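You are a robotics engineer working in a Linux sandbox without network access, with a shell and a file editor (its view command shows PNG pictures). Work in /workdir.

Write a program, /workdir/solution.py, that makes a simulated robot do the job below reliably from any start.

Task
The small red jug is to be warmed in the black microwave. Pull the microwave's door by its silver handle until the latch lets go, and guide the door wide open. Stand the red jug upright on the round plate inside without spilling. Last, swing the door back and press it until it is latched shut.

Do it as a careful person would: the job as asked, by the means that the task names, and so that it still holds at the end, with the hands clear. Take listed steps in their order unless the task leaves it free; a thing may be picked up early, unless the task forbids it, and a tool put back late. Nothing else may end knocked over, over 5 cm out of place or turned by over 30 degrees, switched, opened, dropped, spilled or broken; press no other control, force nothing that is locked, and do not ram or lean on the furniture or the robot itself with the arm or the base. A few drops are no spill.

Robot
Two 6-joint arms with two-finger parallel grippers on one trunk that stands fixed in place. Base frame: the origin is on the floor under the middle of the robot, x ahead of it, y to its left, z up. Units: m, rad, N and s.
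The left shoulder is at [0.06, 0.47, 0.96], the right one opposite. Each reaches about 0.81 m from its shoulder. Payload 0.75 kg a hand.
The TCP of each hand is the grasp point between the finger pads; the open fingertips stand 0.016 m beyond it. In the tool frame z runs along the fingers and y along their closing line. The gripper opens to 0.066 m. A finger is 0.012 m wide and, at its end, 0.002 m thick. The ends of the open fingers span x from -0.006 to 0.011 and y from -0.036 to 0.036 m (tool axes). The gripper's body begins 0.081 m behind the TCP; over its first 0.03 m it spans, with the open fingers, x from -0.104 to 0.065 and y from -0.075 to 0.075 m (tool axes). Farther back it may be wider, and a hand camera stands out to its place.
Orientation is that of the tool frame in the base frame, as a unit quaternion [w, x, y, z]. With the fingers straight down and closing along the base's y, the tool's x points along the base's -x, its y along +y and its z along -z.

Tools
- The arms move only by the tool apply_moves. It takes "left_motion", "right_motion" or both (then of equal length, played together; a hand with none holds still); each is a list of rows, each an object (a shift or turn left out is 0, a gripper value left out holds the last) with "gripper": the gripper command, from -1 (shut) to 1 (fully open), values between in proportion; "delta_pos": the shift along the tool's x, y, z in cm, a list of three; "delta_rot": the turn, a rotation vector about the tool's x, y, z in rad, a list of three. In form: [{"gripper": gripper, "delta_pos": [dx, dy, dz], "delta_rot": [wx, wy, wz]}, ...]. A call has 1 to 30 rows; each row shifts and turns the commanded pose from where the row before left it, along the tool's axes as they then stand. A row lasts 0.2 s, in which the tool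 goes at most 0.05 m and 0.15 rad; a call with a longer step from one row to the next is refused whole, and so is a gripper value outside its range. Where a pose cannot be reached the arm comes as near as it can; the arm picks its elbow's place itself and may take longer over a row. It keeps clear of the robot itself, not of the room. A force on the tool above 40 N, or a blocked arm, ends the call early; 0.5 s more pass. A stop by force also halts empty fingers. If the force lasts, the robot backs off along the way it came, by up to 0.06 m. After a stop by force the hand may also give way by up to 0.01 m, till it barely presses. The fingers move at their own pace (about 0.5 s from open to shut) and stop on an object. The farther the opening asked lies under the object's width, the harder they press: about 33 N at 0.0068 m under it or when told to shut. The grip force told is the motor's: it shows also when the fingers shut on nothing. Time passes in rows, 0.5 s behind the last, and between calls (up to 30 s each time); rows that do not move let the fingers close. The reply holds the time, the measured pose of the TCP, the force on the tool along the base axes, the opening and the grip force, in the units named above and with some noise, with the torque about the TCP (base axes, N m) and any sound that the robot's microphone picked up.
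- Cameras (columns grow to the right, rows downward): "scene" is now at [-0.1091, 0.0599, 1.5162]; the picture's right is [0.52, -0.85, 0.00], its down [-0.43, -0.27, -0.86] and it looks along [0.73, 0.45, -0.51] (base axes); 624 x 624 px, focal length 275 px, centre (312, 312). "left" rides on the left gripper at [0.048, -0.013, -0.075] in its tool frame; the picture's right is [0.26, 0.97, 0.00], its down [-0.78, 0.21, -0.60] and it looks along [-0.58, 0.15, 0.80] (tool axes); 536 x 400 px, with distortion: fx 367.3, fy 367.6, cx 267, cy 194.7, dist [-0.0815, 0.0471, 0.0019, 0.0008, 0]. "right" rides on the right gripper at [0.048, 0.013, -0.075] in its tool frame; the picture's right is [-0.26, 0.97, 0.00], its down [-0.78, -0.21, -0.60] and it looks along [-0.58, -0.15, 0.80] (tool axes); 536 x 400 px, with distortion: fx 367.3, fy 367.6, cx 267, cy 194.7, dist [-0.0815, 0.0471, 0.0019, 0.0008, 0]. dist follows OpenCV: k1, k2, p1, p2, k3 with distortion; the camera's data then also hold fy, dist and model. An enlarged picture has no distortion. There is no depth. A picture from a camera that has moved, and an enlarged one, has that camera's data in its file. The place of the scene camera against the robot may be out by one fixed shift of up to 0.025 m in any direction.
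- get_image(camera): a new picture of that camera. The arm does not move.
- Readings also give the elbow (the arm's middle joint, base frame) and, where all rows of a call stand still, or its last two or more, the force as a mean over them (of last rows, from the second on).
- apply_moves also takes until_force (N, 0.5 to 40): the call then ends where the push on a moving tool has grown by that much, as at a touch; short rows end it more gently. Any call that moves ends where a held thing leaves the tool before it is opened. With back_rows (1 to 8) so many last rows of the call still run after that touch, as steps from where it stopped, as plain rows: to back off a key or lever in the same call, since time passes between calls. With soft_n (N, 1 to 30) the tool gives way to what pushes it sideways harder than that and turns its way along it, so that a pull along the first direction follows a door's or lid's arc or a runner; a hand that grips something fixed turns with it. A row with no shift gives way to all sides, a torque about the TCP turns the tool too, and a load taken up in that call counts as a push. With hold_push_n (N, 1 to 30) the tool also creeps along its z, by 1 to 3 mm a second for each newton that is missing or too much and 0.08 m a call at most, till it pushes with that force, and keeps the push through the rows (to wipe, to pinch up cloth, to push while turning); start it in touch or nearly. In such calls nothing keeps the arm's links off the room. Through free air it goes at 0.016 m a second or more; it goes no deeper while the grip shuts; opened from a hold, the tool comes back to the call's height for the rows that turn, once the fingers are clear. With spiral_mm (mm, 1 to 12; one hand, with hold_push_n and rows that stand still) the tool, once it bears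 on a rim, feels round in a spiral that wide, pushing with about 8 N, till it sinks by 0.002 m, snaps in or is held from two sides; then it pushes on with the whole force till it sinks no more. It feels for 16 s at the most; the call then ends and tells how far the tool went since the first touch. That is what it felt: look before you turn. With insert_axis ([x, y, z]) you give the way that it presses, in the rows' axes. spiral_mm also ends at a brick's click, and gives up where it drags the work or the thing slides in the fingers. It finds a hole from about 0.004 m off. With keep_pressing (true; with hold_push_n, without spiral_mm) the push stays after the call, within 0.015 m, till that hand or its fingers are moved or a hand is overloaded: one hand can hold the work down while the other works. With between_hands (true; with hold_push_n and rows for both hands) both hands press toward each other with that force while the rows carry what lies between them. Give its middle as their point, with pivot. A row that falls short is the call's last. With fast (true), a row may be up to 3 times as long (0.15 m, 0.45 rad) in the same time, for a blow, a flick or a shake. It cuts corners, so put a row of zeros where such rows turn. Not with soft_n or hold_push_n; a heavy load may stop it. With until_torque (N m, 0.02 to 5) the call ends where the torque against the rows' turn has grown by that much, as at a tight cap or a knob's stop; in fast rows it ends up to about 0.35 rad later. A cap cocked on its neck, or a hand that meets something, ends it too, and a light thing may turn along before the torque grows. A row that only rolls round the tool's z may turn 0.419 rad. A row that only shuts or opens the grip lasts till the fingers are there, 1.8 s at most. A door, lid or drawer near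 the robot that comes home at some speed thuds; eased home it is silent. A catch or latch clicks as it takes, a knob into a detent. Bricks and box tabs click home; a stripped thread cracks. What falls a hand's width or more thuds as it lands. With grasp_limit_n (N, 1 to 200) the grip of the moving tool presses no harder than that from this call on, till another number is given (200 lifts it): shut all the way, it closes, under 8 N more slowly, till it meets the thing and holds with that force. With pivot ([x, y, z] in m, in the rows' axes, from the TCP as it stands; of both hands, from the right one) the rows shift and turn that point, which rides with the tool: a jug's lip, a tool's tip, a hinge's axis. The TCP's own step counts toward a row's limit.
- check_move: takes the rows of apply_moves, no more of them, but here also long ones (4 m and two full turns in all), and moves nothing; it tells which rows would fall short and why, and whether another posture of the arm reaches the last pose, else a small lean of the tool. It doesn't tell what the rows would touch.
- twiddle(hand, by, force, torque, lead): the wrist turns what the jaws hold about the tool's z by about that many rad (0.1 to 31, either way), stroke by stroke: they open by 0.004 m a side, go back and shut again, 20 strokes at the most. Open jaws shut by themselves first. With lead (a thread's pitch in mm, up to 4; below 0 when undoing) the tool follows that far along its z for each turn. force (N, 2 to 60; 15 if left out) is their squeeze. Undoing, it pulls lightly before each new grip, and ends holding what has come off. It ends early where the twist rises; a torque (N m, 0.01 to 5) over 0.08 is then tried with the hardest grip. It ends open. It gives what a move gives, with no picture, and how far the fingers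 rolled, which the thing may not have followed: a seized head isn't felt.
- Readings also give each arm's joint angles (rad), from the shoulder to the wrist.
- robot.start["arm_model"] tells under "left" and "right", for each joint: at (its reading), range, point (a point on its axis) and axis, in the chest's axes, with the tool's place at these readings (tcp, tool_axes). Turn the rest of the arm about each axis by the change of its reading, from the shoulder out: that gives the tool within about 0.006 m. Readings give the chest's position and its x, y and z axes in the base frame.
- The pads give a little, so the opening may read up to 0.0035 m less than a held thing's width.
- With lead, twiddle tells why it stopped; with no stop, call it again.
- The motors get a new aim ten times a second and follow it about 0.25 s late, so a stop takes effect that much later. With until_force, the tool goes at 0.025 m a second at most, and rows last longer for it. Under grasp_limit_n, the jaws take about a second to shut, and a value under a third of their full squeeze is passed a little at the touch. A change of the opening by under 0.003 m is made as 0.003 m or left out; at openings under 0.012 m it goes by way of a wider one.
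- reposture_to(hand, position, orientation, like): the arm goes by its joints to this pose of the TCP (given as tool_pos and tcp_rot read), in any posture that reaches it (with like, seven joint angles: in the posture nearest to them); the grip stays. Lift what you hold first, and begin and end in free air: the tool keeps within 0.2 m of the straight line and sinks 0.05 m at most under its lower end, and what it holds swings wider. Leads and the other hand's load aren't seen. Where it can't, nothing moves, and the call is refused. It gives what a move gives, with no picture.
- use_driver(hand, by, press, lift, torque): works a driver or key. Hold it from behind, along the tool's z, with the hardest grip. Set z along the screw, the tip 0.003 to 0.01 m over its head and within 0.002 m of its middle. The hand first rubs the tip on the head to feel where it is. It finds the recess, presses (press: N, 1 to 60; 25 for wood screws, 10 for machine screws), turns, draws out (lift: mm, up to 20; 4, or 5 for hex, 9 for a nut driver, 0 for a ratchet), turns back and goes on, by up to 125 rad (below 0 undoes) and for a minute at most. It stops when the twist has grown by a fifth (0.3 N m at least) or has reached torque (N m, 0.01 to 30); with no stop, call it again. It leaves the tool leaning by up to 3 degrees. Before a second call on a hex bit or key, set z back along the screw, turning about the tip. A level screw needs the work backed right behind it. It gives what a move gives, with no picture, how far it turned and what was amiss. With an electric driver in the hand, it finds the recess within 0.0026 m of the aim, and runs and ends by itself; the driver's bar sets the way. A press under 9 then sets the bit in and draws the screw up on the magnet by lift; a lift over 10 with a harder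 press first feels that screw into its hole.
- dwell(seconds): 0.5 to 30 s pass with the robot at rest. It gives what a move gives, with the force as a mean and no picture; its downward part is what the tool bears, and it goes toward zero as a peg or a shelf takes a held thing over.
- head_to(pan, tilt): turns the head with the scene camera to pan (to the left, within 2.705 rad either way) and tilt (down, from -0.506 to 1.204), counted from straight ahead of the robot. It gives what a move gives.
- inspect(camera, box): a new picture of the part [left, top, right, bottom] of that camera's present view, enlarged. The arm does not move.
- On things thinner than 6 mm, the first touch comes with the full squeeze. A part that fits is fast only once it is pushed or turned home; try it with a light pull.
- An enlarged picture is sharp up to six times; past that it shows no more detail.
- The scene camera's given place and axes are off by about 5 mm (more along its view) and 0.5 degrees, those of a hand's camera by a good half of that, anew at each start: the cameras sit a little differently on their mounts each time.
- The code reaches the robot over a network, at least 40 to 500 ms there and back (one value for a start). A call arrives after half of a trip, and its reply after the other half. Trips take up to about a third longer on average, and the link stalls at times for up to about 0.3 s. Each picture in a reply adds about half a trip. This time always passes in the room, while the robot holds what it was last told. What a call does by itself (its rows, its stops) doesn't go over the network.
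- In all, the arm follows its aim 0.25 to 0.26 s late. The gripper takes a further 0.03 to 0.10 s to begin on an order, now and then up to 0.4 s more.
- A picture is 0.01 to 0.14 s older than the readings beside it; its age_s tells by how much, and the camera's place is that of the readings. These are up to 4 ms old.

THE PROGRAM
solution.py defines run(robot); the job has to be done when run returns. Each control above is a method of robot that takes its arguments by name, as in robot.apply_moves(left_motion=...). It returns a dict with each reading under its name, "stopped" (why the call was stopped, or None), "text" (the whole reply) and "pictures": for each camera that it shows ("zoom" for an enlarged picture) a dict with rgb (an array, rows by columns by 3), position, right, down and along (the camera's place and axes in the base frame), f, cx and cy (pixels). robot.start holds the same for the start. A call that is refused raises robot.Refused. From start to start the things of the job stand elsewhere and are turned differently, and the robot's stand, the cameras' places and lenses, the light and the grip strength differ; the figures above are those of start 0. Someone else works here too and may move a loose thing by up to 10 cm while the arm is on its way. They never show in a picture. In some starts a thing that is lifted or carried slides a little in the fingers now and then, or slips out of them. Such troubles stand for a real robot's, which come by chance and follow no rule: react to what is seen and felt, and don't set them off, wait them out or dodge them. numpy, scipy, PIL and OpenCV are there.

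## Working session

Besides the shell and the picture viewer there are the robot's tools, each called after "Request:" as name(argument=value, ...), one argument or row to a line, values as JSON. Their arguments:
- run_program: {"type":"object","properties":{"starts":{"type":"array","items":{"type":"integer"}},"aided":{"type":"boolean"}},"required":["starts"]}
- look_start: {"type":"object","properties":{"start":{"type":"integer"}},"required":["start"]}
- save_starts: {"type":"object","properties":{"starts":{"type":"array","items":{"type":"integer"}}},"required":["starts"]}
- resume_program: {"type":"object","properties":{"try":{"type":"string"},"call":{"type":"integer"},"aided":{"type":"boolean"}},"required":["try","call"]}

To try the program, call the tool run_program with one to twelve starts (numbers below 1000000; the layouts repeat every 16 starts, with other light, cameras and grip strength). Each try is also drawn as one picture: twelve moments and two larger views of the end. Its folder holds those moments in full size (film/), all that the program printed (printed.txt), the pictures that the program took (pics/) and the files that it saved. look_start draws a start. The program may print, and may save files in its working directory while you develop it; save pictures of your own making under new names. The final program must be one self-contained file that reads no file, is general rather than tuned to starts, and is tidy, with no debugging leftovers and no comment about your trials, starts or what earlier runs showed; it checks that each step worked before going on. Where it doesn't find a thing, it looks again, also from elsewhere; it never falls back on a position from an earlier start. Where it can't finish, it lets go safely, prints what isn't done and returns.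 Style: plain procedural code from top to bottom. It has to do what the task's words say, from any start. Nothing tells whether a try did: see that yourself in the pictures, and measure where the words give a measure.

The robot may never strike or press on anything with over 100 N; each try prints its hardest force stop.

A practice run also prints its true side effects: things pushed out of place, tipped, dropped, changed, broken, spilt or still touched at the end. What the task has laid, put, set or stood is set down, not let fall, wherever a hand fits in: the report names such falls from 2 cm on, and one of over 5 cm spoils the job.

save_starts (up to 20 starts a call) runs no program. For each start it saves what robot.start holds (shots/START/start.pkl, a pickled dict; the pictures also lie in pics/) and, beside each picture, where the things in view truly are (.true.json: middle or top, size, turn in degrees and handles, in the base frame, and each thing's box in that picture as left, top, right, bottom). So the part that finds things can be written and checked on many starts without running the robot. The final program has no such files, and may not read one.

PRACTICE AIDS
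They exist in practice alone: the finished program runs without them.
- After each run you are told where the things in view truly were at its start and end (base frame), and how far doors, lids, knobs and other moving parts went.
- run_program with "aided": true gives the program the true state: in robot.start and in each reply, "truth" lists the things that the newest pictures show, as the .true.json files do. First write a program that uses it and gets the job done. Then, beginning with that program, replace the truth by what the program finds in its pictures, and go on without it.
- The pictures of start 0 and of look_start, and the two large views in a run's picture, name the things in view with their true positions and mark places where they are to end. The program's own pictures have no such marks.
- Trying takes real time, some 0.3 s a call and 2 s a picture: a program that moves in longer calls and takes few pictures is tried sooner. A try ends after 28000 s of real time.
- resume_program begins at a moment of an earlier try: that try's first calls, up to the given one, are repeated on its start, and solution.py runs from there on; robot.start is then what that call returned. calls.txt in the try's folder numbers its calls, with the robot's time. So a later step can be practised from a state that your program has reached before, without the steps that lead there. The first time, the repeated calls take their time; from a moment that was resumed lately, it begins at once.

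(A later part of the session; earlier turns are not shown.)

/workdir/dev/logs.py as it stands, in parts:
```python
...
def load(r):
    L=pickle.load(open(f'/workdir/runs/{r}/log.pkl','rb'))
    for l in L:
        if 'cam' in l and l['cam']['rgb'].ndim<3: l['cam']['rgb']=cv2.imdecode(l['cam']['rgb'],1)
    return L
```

```bash
cd /workdir/runs; ls; ls 027_start51; for s in 51 59 48; do echo == $s; grep -n -E "spoon|cut|FAILED|snapshot" 027_start$s/trace.txt | cut -c1-200 | head -30; done; cat 036*/printed.txt
```

```text
002_start12
003_start12
004_start12
005_start4
006_start4
007_start4
008_start4
009_start20
010_start16
010_start17
010_start18
010_start21
010_start22
010_start24
010_start27
010_start31
011_start17
012_start17
013_start17
014_start16
014_start17
015_start16
015_start17
016_start17
016_start21
016_start24
016_start31
017_start17
017_start21
017_start24
017_start31
018_start24
018_start31
019_start20
019_start24
019_start31
020_start24
021_start16
021_start17
022_start16
022_start17
023_start16
024_start16
024_start17
025_start34
025_start36
025_start37
025_start41
025_start44
025_start45
026_start41
027_start34
027_start37
027_start41
027_start44
027_start48
027_start51
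027_start54
027_start55
027_start58
027_start59
027_start62
027_start63
028_start34
029_start51
030_start34
031_start51
032_start34
033_start54
034_start54
035_start54
036_start54
calls.txt
film
film.png
log.pkl
pics
printed.txt
solution.py
state_drawer.pkl
state_open.pkl
trace.txt
== 51
21:66 snapshot open
33:104 spoon 0.6820348 [-0.2299 -0.2503  0.695 ] 1.5
34:104 snapshot drawer
39:115 spoon gripped (0.009, 24.2) [0.0024 0.0014 0.0023]
40:118 spoon lifted (0.0087, 23.9)
41:124 cut stopped in row 23 (left hand): the held thing left the tool; the commanded pose is now the measured one ['stopped in row 23 (left hand): the held thing left the tool; the commanded pose is 
50:149 FAILED standing the jug on the plate and latching the door the spoon didn't get to its place
78:218 FAILED shutting the drawer the drawer didn't slide
== 59
20:60 snapshot open
28:87 cut stopped in row 13 (left hand): the force on the tool passed its limit at 40 N (the readings are from after the stop); the commanded pose is now the measured one ['stops so far: 1, the hardes
30:89 cut stopped in row 5 (left hand): the force on the tool passed its limit at 40 N (the readings are from after the stop); the commanded pose is now the measured one ['stops so far: 2, the hardest
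41:118 spoon 0.5744799 [-0.2318 -0.2509  0.695 ] 1.5
42:118 snapshot drawer
47:127 spoon gripped (0.0086, 33.6) [0.0042 0.0045 0.0024]
48:129 cut stopped in row 6 (left hand): the held thing left the tool; the commanded pose is now the measured one ['stops so far: 2, the hardest at 40 N', 'stopped in row 6 (left hand): the held thing
50:131 spoon lifted (0.0, 26.1)
51:138 spoon 0.45284694 [-0.2408 -0.2506  0.695 ] 3
56:148 spoon gripped (0.0087, 33.5) [0.0047 0.0036 0.0025]
57:150 spoon lifted (0.0087, 33.4)
58:156 cut stopped in row 20 (left hand): the held thing left the tool; the commanded pose is now the measured one ['stops so far: 2, the hardest at 40 N', 'stopped in row 20 (left hand): the held thi
66:178 FAILED standing the jug on the plate and latching the door the spoon didn't get to its place
== 48
21:65 snapshot open
32:100 spoon 0.64098465 [-0.2316 -0.2506  0.695 ] 1.5
33:100 snapshot drawer
38:113 spoon gripped (0.0086, 32.7) [ 0.0036 -0.0004  0.002 ]
39:116 spoon lifted (0.0086, 32.2)
47:143 snapshot staged
48:144 spoon 0.82389486 [-0.1191 -0.4743  0.86  ] -26
51:154 spoon gripped (0.0115, 32.3) [ 0.0013 -0.0004 -0.0011]
52:156 spoon lifted (0.0115, 32.0)
53:160 snapshot armed
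65:223 snapshot raked
88:279 snapshot placed
89:281 spoon 0.8212549 [-0.1221 -0.4726  0.86  ] -26
95:292 spoon gripped (0.0086, 32.3) [0.0055 0.0043 0.0014]
96:295 spoon lifted (0.0086, 31.6)
97:298 cut stopped in row 8 (left hand): the held thing left the tool; the commanded pose is now the measured one ['stopped in row 8 (left hand): the held thing left the tool; the commanded pose is no
105:325 FAILED putting the spoon back the spoon didn't get to its place
gripped 120 (0.0086, 33.1) [-0.158 -0.25   0.697] None [(array([-0.139, -0.252,  0.699]), 1.0, 0, [0.695, 0.702])] [0.6  0.17]
(0.06, 0.745, 80) 122 (0.0086, 33.5) [-0.177 -0.253  0.744] None [(array([-0.159, -0.256,  0.744]), -1.0, 8, [0.726, 0.762])] [0.1  0.49]
(0.045, 0.79, 100) 126 (0.0086, 32.9) [-0.191 -0.253  0.791] None [(array([-0.175, -0.256,  0.783]), -1.0, 28, [0.734, 0.833])] [-0.04  1.06]
(0.02, 0.812, 118) 129 (0.0086, 32.9) [-0.215 -0.253  0.813] None [(array([-0.203, -0.255,  0.8  ]), -1.0, 46, [0.727, 0.872])] [-0.1   1.46]
(-0.006, 0.81, 131) 132 (0.0086, 33.5) [-0.232 -0.254  0.823] None [(array([-0.222, -0.256,  0.808]), -1.0, 56, [0.726, 0.89])] [-0.13  1.66]
leaning 141 (0.0086, 32.8) [-0.249 -0.251  0.803] None [(array([-0.241, -0.254,  0.787]), 0.0, 62, [0.7, 0.874])] [-0.13  1.62]
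let go 144 (0.0296, 0.1) [-0.249 -0.252  0.803] None [(array([-0.244, -0.254,  0.778]), 0.0, 60, [0.691, 0.864])] [-0.13  1.62]
clear 146 (0.0296, 0.1) [-0.236 -0.252  0.892] None [(array([-0.244, -0.254,  0.778]), 0.0, 60, [0.691, 0.864])] [-0.12  1.75]
over 152 (0.0338, 0.0) [-0.251 -0.252  0.861] None [(array([-0.244, -0.254,  0.778]), 0.0, 60, [0.691, 0.864])] [1.16 0.3 ]
at 156 (0.0338, 0.0) [-0.283 -0.252  0.838] None [(array([-0.244, -0.254,  0.778]), 0.0, 60, [0.691, 0.864])] [1.55 0.31]
axial 157 (0.0117, 32.8) [-0.283 -0.252  0.838] None [(array([-0.244, -0.254,  0.778]), 0.0, 60, [0.692, 0.864])] [1.55 0.31]
up 161 (0.0117, 33.1) [-0.237 -0.248  1.036] None [(array([-0.194, -0.251,  0.978]), 0.0, 57, [0.895, 1.062])] [0.4  0.79]
56 168 (0.0117, 32.6) [-0.141 -0.253  0.85 ] None [(array([-0.102, -0.256,  0.789]), 0.0, 60, [0.704, 0.875])] [0.99 0.22]
45 171 (0.0112, 33.6) [-0.172 -0.251  0.814] None [(array([-0.117, -0.254,  0.765]), -1.0, 48, [0.69, 0.84])] [0.39 0.34]
30 174 (0.0112, 32.7) [-0.198 -0.252  0.777] None [(array([-0.126, -0.254,  0.745]), -1.0, 33, [0.689, 0.801])] [0.09 0.54]
15 176 (0.0109, 33.8) [-0.214 -0.252  0.735] None [(array([-0.131, -0.255,  0.723]), 0.0, 18, [0.69, 0.756])] [-0.03  0.74]
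5 179 (0.0104, 32.6) [-0.218 -0.252  0.704] None [(array([-0.131, -0.254,  0.709]), 0.0, 8, [0.693, 0.726])] [-0.06  0.78]
down 184 (0.0109, 33.0) [-0.216 -0.251  0.694] None [(array([-0.128, -0.253,  0.705]), 0.0, 5, [0.694, 0.717])] [-0.06  0.76]
left 190 (0.0304, 0.0) [-0.219 -0.251  0.866] None [(array([-0.129, -0.252,  0.698]), 0.0, 0, [0.695, 0.702])] [-0.05  1.21]
```

```bash
cd /workdir/dev; cat t23.py mock.py logs.py show.py t20.py
```

```text
# offline dry run of everything after the door is open; prints clearances along all paths:  t23.py A x y yaw
from stands import *
import solution as S, mock, pickle, time, inspect
np.set_printoptions(precision=3,suppress=True,linewidth=200)
n=sys.argv[1];stand(n);job.trim=np.zeros((2,6));job.spoon_out=False
job.robot=mock.Mock(S);job.heard=''
job.q=solve(in_plane(job.shoulder+.4*heading(bearing(HANDLE)-.1)+.35*Z,30*DEG));job.robot.q[job.hand]=job.q-job.offsets;job.robot.pose[job.hand]=pose_of(job.q-job.offsets,job.read_shoulder);job.reply=job.robot.reply()
S.trace=lambda tag,*a,**k:print('  ',tag,*[x for x in a]) if tag in('stroke','plan','FAILED') else None
S.start_afresh();job.swing=S.plan_swing();job.door=job.swing[0]
S.record=S.snapshot=lambda *a:None
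S.friction_lead=lambda q:0
S.hand_picture=lambda:None;S.oven_zoom=lambda *a:None
S.find_pull=lambda:np.array([-0.084-(0 if job.drawer<.01 else job.drawer),-0.233,0.745])
S.find_outline=lambda cam,o,c,*a:(1,c+([0,.02,0] if c[2]<.8 else 0),0)
S.touch_down=lambda pose,a:S.glide(pose)
S.holds=lambda *a:True;S.jug_likeness=lambda *a:1;S.jug_ahead=lambda f,l:(None,f)
foot=[np.array([float(sys.argv[2]),float(sys.argv[3]),1.15])];YAW=float(sys.argv[4])*DEG
def fj():
    job.jug_box=[foot[0]-[.07,.07,0],foot[0]+[.07,.07,.065]];return None,foot[0]
S.find_jug=fj;S.handle_scores=lambda c,f,y:np.cos(y-YAW)
old=S.follow
def follow(path,pace=.03,opening=None,**k):
    st=[f for f in inspect.stack()[1:] if f.function not in('glide','travel','carry','reach','<genexpr>','<lambda>')][0]
    d=job.drawer;job.drawer=-1 if pose_of(path[-1])[0][2]<.84 or pose_of(path[0])[0][2]<.84 else d
    c=[clearance(q,.02) for q in path];job.drawer=d;P=np.array(path)
    if len(path)>2: print('%-12s n=%3d clear %.3f (%.2f) wrist %5.2f..%5.2f roll %.2f span %.3f end'%(st.function,len(path),min(c),np.argmin(c)/len(c),P[:,4].min(),P[:,4].max(),abs(P[:,3]).max(),max(span(pose_of(q)) for q in path)),pose_of(path[-1])[0])
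    if st.function=='rake_jug' and 'way_back' in st.code_context[0]: foot[0]=np.array([.09,-.2,1.15])
    if st.function=='shut_door': job.heard='click'
    return old(path,pace,opening,**k)
S.follow=follow
S.finish();S.withdraw();print(job.robot.t,job.robot.calls)
import numpy as np,pickle
from scipy.spatial.transform import Rotation
class Mock:
    def __init__(s,sol,start=0,watch=None):
        s.sol=sol;s.start=pickle.load(open(f'/workdir/shots/{start}/start.pkl','rb'));s.start['truth']=[1];s.watch=watch;s.q={};s.pose={};s.w={'left':.066,'right':.066};s.t=0;s.calls=0
        for h in('left','right'):
            m=-1 if h=='left' else 1
            s.q[h]=np.delete(s.start[h+'_joint angles'],2)*[m,1,1,m,1,m];w,x,y,z=s.start[h+'_tcp_rot']
            s.pose[h]=(np.array(s.start[h+'_tool_pos']),Rotation.from_quat([x,y,z,w]).as_matrix())
    def reply(s):
        r={'stopped':None,'text':'','pictures':{'zoom':None},'clock':s.t}
        for h in s.q:
            m=-1 if h=='left' else 1;x,y,z,w=Rotation.from_matrix(s.pose[h][1]).as_quat()
            r.update({h+'_joint angles':np.insert(s.q[h]*[m,1,1,m,1,m],2,0),h+'_tool_pos':s.pose[h][0],h+'_tcp_rot':[w,x,y,z],h+'_width':s.w[h],h+'_ft_force':[0,0,0],h+'_grip_force':27})
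        return r
    def apply_moves(s,**k):
        h='left' if 'left_motion' in k else 'right';rows=k[h+'_motion'];assert 1<=len(rows)<=30;s.calls+=1;s.t+=.8
        for r in rows:
            d=np.array(r.get('delta_pos',[0,0,0]))/100;t=np.array(r.get('delta_rot',[0,0,0]));assert np.linalg.norm(d)<=.05 and np.linalg.norm(t)<=.15,r
            p,M=s.pose[h];s.pose[h]=(p+M@d,M@Rotation.from_rotvec(t).as_matrix());s.t+=.2
            if 'gripper' in r: assert -1<=r['gripper']<=1.0;s.w[h]=(r['gripper']+1)*.033
            s.q[h]=s.sol.joints_for(s.pose[h],s.q[h],np.array([.06,.47 if h=='left' else -.47,.96]),True)
            if s.watch: s.watch(s,h)
        return s.reply()
    def inspect(s,**k): return s.reply()
    def reposture_to(s,**k): return s.reply()
    class Refused(Exception): pass
import pickle,cv2
def load(r):
    L=pickle.load(open(f'/workdir/runs/{r}/log.pkl','rb'))
    for l in L:
        if 'cam' in l and l['cam']['rgb'].ndim<3: l['cam']['rgb']=cv2.imdecode(l['cam']['rgb'],1)
    return L
# show.py RUN cols size tag[,tag..] [from:to] -> m.png
import sys,pickle,cv2,numpy as np
from logs import load
L=[]
for r in sys.argv[1].split(','): L+=load(r)
cols,size=int(sys.argv[2]),int(sys.argv[3]);tags=sys.argv[4].split(',')
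P=[l for l in L if l['tag'] in tags and 'cam' in l]
if len(sys.argv)>5: P=P[slice(*[int(x) if x else None for x in sys.argv[5].split(':')])]
T=[]
for l in P:
    im=l['cam']['rgb'];t=np.zeros((size,size,3),np.uint8);h=int(size*im.shape[0]/im.shape[1]);t[:h]=cv2.resize(im,(size,h),interpolation=cv2.INTER_AREA)
    cv2.putText(t,'%s %.0f'%(l['tag'],l['clock']),(4,16),0,.5,(255,255,0),1);T.append(t)
while len(T)%cols: T.append(T[0]*0)
cv2.imwrite('/workdir/m.png',np.vstack([np.hstack(T[k:k+cols]) for k in range(0,len(T),cols)])[...,::-1])
from logs import load
import numpy as np,sys
np.set_printoptions(precision=4,suppress=True,linewidth=200)
for r in sys.argv[1:]:
    L=load(r);on=False
    for l in L:
        if l['tag']=='at jug':on=True
        if on and l['tag']!='move':
            t=[x for x in (l.get('truth') or []) if 'jug' in str(x.get('name',''))]
            print(r,l['tag'],round(l['clock'],1),[{k:v for k,v in x.items() if k not in('box','boxes')} for x in t][:1])
        if l['tag']=='released':break
```

```bash
cd /workdir/dev; python3 show.py 036_start54 5 360 tell; python3 -c "
import cv2;im=cv2.imread('/workdir/m.png');print(im.shape)"
```

```text
(1440, 1800, 3)
```

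View /workdir/m.png

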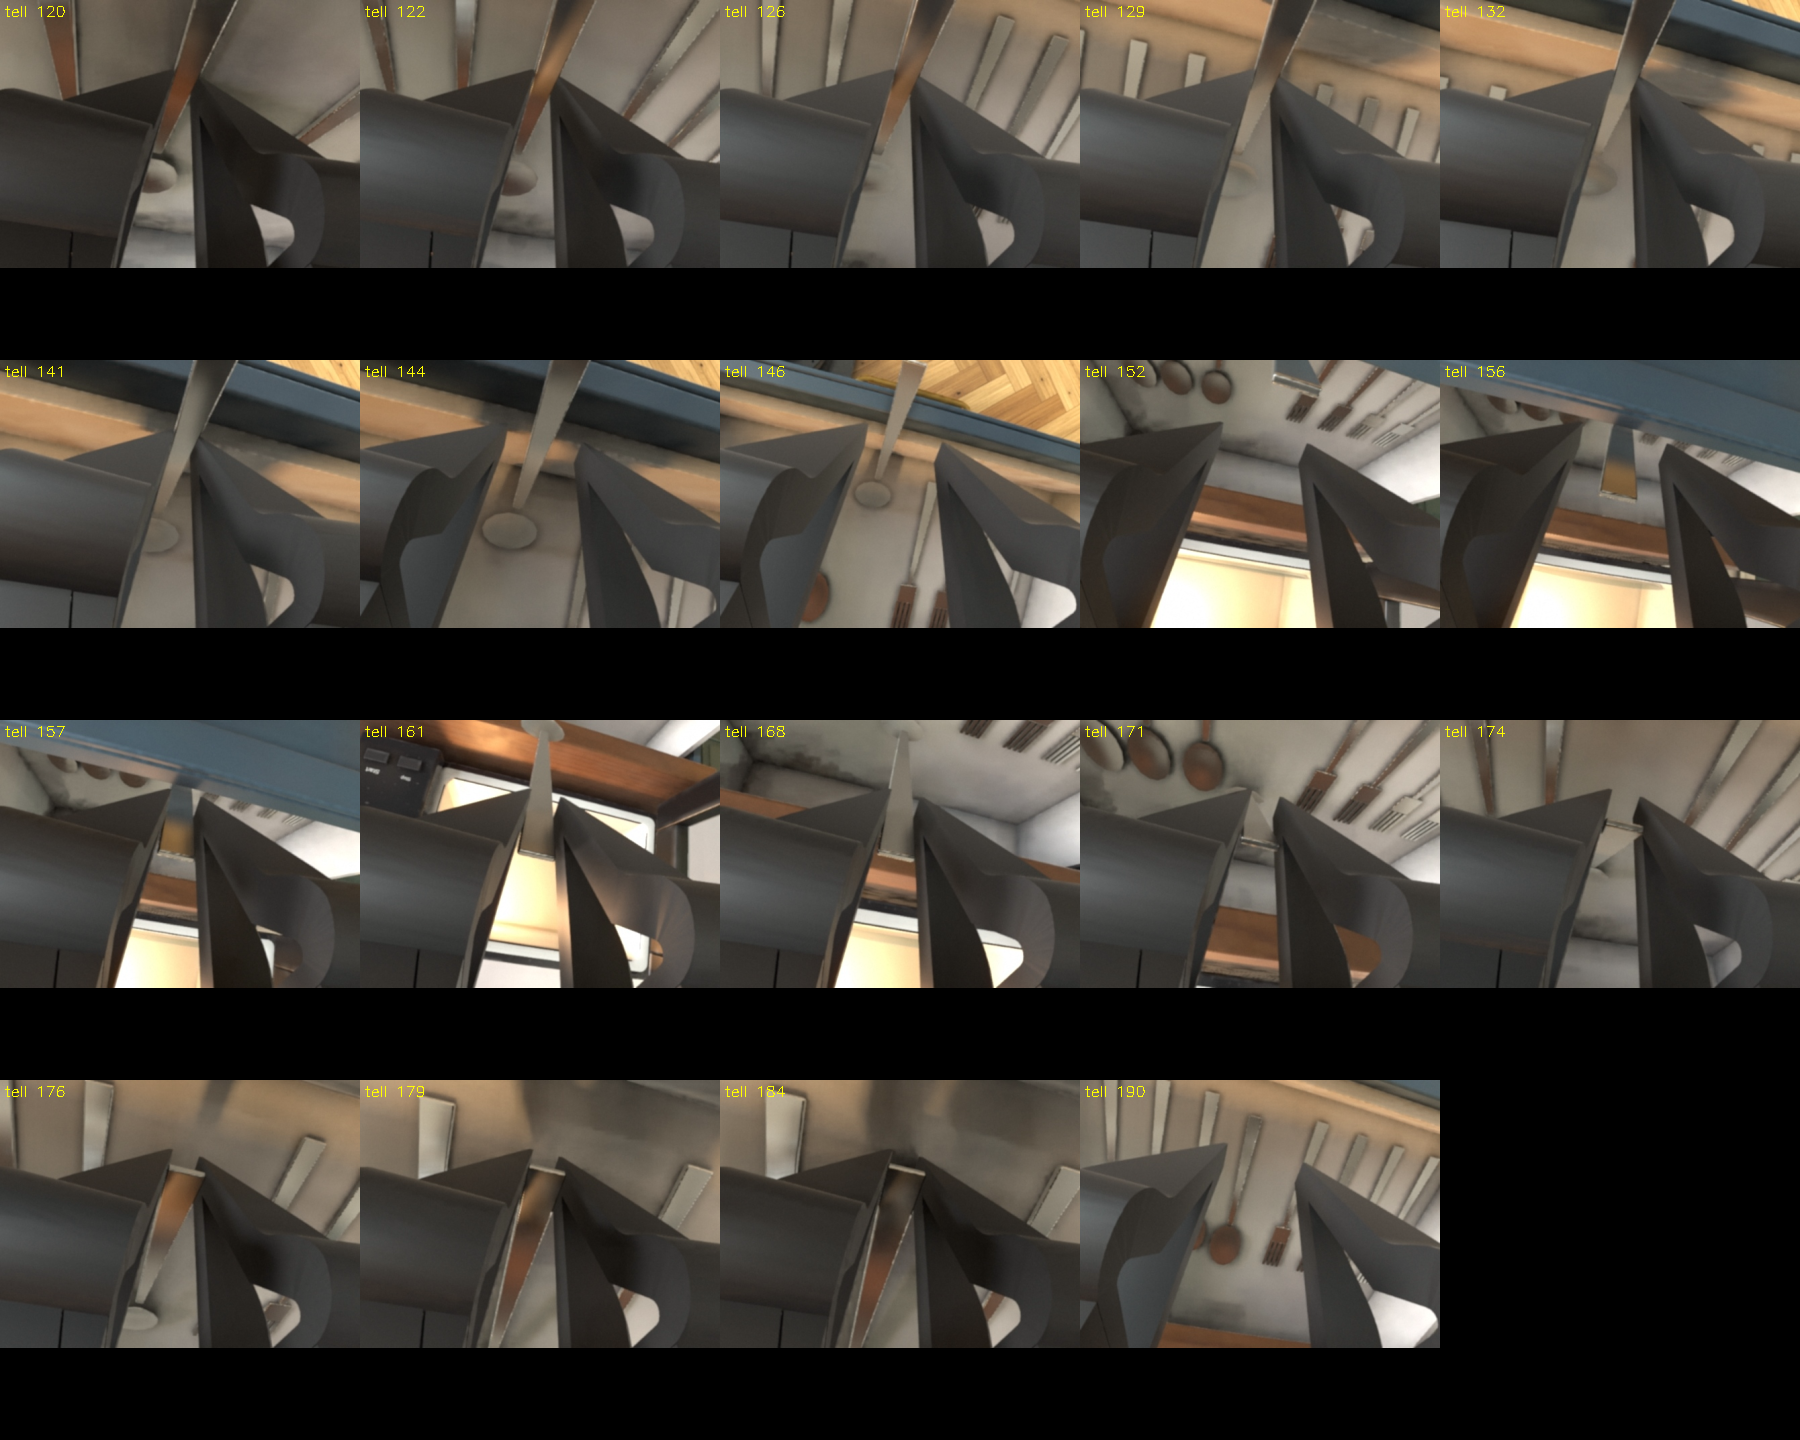

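```bash
cd /workdir/dev; cat > t30.py <<'E'
from logs import load
import numpy as np,pickle,glob,os
np.set_printoptions(precision=4,suppress=True,linewidth=200)
for r in sorted(glob.glob('/workdir/runs/02[57]*')):
    if not os.path.exists(r+'/state_drawer.pkl'): continue
    s=pickle.load(open(r+'/state_drawer.pkl','rb'));L=load(os.path.basename(r))
    sp=[l for l in L if l['tag']=='spoon'][0]
    sl=[l for l in L if l['tag']=='slid' and l['clock']<sp['clock']][-1]
    pl=[l['shown'][1] for l in L if l['tag']=='pull']
    print(os.path.basename(r),'drawer',round(s['drawer'],4),'hand',round(sl['shown'][1],4),'spoon',s['spoon_home'][0],'pulls',[p.round(0).tolist() for p in pl])
E
python3 t30.py; grep -E "pull|slid" ../runs/027_start54/trace.txt ../runs/027_start51/trace.txt | cut -c1-170; python3 - <<'E'
import json,glob
d=json.load(open(glob.glob('/workdir/shots/6/pics/*scene.true.json')[0]))
for x in (d if isinstance(d,list) else d['things']): print(x)
E
```

```text
025_start34 drawer 0.2329 hand 0.2321 spoon [-0.2295 -0.2505  0.695 ] pulls [[-1.0, 1.0], [-1.0, 1.0]]
025_start37 drawer 0.2321 hand 0.231 spoon [-0.2294 -0.2974  0.695 ] pulls [[-1.0, 1.0], [-1.0, 1.0]]
025_start41 drawer 0.2368 hand 0.2339 spoon [-0.233  -0.2498  0.695 ] pulls [[-1.0, 1.0], [-0.0, 3.0]]
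025_start44 drawer 0.2298 hand 0.2315 spoon [-0.231 -0.25   0.695] pulls [[-1.0, 0.0], [-1.0, -2.0]]
027_start34 drawer 0.2329 hand 0.2323 spoon [-0.2297 -0.2505  0.695 ] pulls [[-1.0, 1.0], [-1.0, 1.0], [-1.0, 0.0], [2.0, 14.0]]
027_start37 drawer 0.2323 hand 0.232 spoon [-0.2301 -0.2519  0.695 ] pulls [[-0.0, 0.0], [-1.0, 0.0], [-1.0, 0.0], [-0.0, 10.0]]
027_start41 drawer 0.2352 hand 0.2331 spoon [-0.2318 -0.2499  0.695 ] pulls [[-0.0, 1.0], [-1.0, 2.0], [-0.0, 0.0], [3.0, 17.0], [3.0, 14.0]]
027_start44 drawer 0.2327 hand 0.2335 spoon [-0.2342 -0.2502  0.695 ] pulls [[-1.0, 0.0], [-1.0, -1.0], [-1.0, -0.0], [-1.0, 5.0]]
027_start48 drawer 0.2344 hand 0.2332 spoon [-0.2316 -0.2506  0.695 ] pulls [[-1.0, 0.0], [-1.0, 1.0], [-1.0, 0.0], [-1.0, 11.0]]
027_start51 drawer 0.2322 hand 0.2311 spoon [-0.2299 -0.2503  0.695 ] pulls [[-1.0, 1.0], [-2.0, 1.0], [-2.0, 0.0], [3.0, 20.0], [11.0, 16.0]]
027_start54 drawer 0.2358 hand 0.2343 spoon [-0.2339 -0.2523  0.695 ] pulls [[-0.0, 1.0], [-1.0, 2.0], [-1.0, 0.0], [1.0, 6.0]]
027_start55 drawer 0.2245 hand 0.2232 spoon [-0.2224 -0.251   0.695 ] pulls [[-0.0, 0.0], [-1.0, 1.0], [-1.0, 1.0], [-1.0, 0.0], [7.0, 11.0]]
027_start58 drawer 0.2351 hand 0.2331 spoon [-0.2345 -0.2502  0.695 ] pulls [[1.0, 1.0], [1.0, 2.0], [1.0, -0.0], [3.0, 11.0]]
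027_start59 drawer 0.2328 hand 0.2337 spoon [-0.2318 -0.2509  0.695 ] pulls [[0.0, 1.0], [-2.0, -2.0], [-3.0, -1.0], [-2.0, -0.0], [5.0, 11.0]]
027_start62 drawer 0.2334 hand 0.2322 spoon [-0.2323 -0.2504  0.695 ] pulls [[1.0, 1.0], [-0.0, 1.0], [-1.0, -0.0], [4.0, 11.0]]
../runs/027_start54/trace.txt:52 pulled 9.848 (0.0117, 32.6)  [16.5, -9.9, 2.5]
../runs/027_start54/trace.txt:74 pull 0.5215422 [-0.2554  0.9475]
../runs/027_start54/trace.txt:90 on pull (0.0073, 33.2) [0.0008 0.0016 0.0011]
../runs/027_start54/trace.txt:95 slid 0.004 0.2265 (0.0075, 33.3) [25.4, -1.2, -15.8] 
../runs/027_start54/trace.txt:96 slid 0.008 0.2306 (0.0075, 33.4) [25.1, -0.5, -16.4] 
../runs/027_start54/trace.txt:97 slid 0.012 0.2343 (0.0075, 32.9) [23.5, 2.8, -14.9] 
../runs/027_start54/trace.txt:102 pull 0.4011996 [-0.8293  1.5299]
../runs/027_start54/trace.txt:329 pull 0.4038137 [-0.9465  0.1088]
../runs/027_start54/trace.txt:341 on pull (0.007, 33.1) [ 0.0006  0.0012 -0.0003]
../runs/027_start54/trace.txt:346 slid 0.004 0.0006647 (0.0065, 33.0) [-23.5, 3.9, 14.5] 
../runs/027_start54/trace.txt:347 slid 0.008 -0.002652 (0.0062, 33.0) [-23.8, 4.9, 14.6] 
../runs/027_start54/trace.txt:349 slid 0.012 -0.005018 (0.0062, 32.8) [-2.7, 0.0, 11.4] heard: click
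../runs/027_start54/trace.txt:355 pull 0.51806074 [0.6488 5.889 ]
../runs/027_start51/trace.txt:53 pulled 9.786 (0.0117, 24.4)  [16.4, -6.5, 3.7]
../runs/027_start51/trace.txt:75 pull 0.50515205 [-0.5079  0.9477]
../runs/027_start51/trace.txt:88 on pull (0.0074, 24.3) [ 0.0007 -0.0009  0.0014]
../runs/027_start51/trace.txt:92 slid 0.004 0.2235 (0.0076, 23.7) [30.1, -4.0, -21.9] 
../runs/027_start51/trace.txt:93 slid 0.008 0.2281 (0.0076, 24.1) [26.9, -3.0, -19.6] 
../runs/027_start51/trace.txt:94 slid 0.012 0.2311 (0.0076, 24.0) [29.8, -2.8, -21.8] 
../runs/027_start51/trace.txt:100 pull 0.4177656 [-1.6747  1.1386]
../runs/027_start51/trace.txt:149 pull 0.41539615 [-1.6257  0.0327]
../runs/027_start51/trace.txt:160 on pull (0.0071, 23.7) [0.0016 0.0003 0.0007]
../runs/027_start51/trace.txt:165 slid 0.004 0.01117 (0.0028, 23.6) [-30.6, -0.7, 13.5] 
../runs/027_start51/trace.txt:166 slid 0.008 0.007537 (0.0025, 24.1) [-31.0, -1.1, 14.4] 
../runs/027_start51/trace.txt:167 slid 0.012 0.002815 (0.0025, 23.6) [-30.9, -0.1, 12.9] 
../runs/027_start51/trace.txt:168 slid 0.016 -0.000625 (0.0025, 23.9) [-30.4, -1.3, 13.7] 
../runs/027_start51/trace.txt:169 slid 0.02 -0.004761 (0.0025, 24.5) [-30.0, -0.4, 12.2] 
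../runs/027_start51/trace.txt:174 pull 0.47347006 [ 2.6872 20.0617]
../runs/027_start51/trace.txt:188 on pull (0.0074, 24.0) [0.0012 0.0009 0.0013]
../runs/027_start51/trace.txt:190 slid 0.004 0.00414 (0.0053, 23.8) [-27.2, -0.5, 16.7] 
../runs/027_start51/trace.txt:191 slid 0.008 0.00161 (0.0046, 24.2) [-28.6, -0.3, 15.1] 
../runs/027_start51/trace.txt:192 slid 0.012 -0.001182 (0.0041, 24.2) [-29.9, -0.4, 14.5] 
../runs/027_start51/trace.txt:193 slid 0.016 -0.003925 (0.0035, 23.9) [-30.8, 0.1, 13.4] 
../runs/027_start51/trace.txt:193 slid 0.02 -0.008939 (0.0035, 24.0) [-29.7, 0.8, 14.9] 
../runs/027_start51/trace.txt:199 pull 0.46333915 [10.8028 16.0301]
../runs/027_start51/trace.txt:208 on pull (0.0074, 24.1) [0.0011 0.001  0.0013]
../runs/027_start51/trace.txt:209 slid 0.004 0.001698 (0.0064, 23.7) [-26.8, 0.0, 15.2] 
../runs/027_start51/trace.txt:210 slid 0.008 -0.001387 (0.0055, 24.0) [-26.4, 0.3, 16.1] 
../runs/027_start51/trace.txt:211 slid 0.012 -0.003704 (0.0051, 24.0) [-28.6, 0.9, 15.1] 
../runs/027_start51/trace.txt:212 slid 0.016 -0.006525 (0.0044, 24.8) [-27.5, 1.1, 15.2] 
../runs/027_start51/trace.txt:213 slid 0.02 -0.01016 (0.0037, 24.5) [-30.0, 0.6, 14.8] 
../runs/027_start51/trace.txt:218 FAILED shutting the drawer the drawer didn't slide
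{'name': 'microwave door', 'centre': [0.646, 0.436, 1.011], 'handles': [[0.594, 0.276, 1.011]], 'moves': 'turns', 'axis': [0.0, 0.0, -1.0], 'pivot': [0.632, 0.623, 1.005], 'now': 0.0, 'shut_open': [0.0, 100.0], 'box': [320, 220, 444, 338]}
{'name': 'starter culture jug', 'centre': [0.779, 0.248, 1.183], 'size': [0.098, 0.051, 0.065], 'yaw': -148.0, 'tilt': 0, 'foot_top_z': [1.15, 1.215], 'handles': [[0.743, 0.226, 1.187]], 'box': [450, 207, 476, 238]}
{'name': 'microwave time dial', 'centre': [0.621, 0.192, 1.017], 'handles': [[0.618, 0.192, 1.017]], 'moves': 'turns', 'axis': [1.0, 0.0, 0.0], 'pivot': [0.632, 0.192, 1.017], 'now': -0.0, 'shut_open': [0.0, 330.0], 'box': [440, 301, 458, 318]}
{'name': 'microwave stop button', 'centre': [0.63, 0.214, 0.909], 'handles': [[0.628, 0.214, 0.909]], 'moves': 'slides', 'axis': [1.0, 0.0, 0.0], 'now': -0.0, 'shut_open': [0.0, 0.002], 'box': [427, 331, 438, 340]}
```

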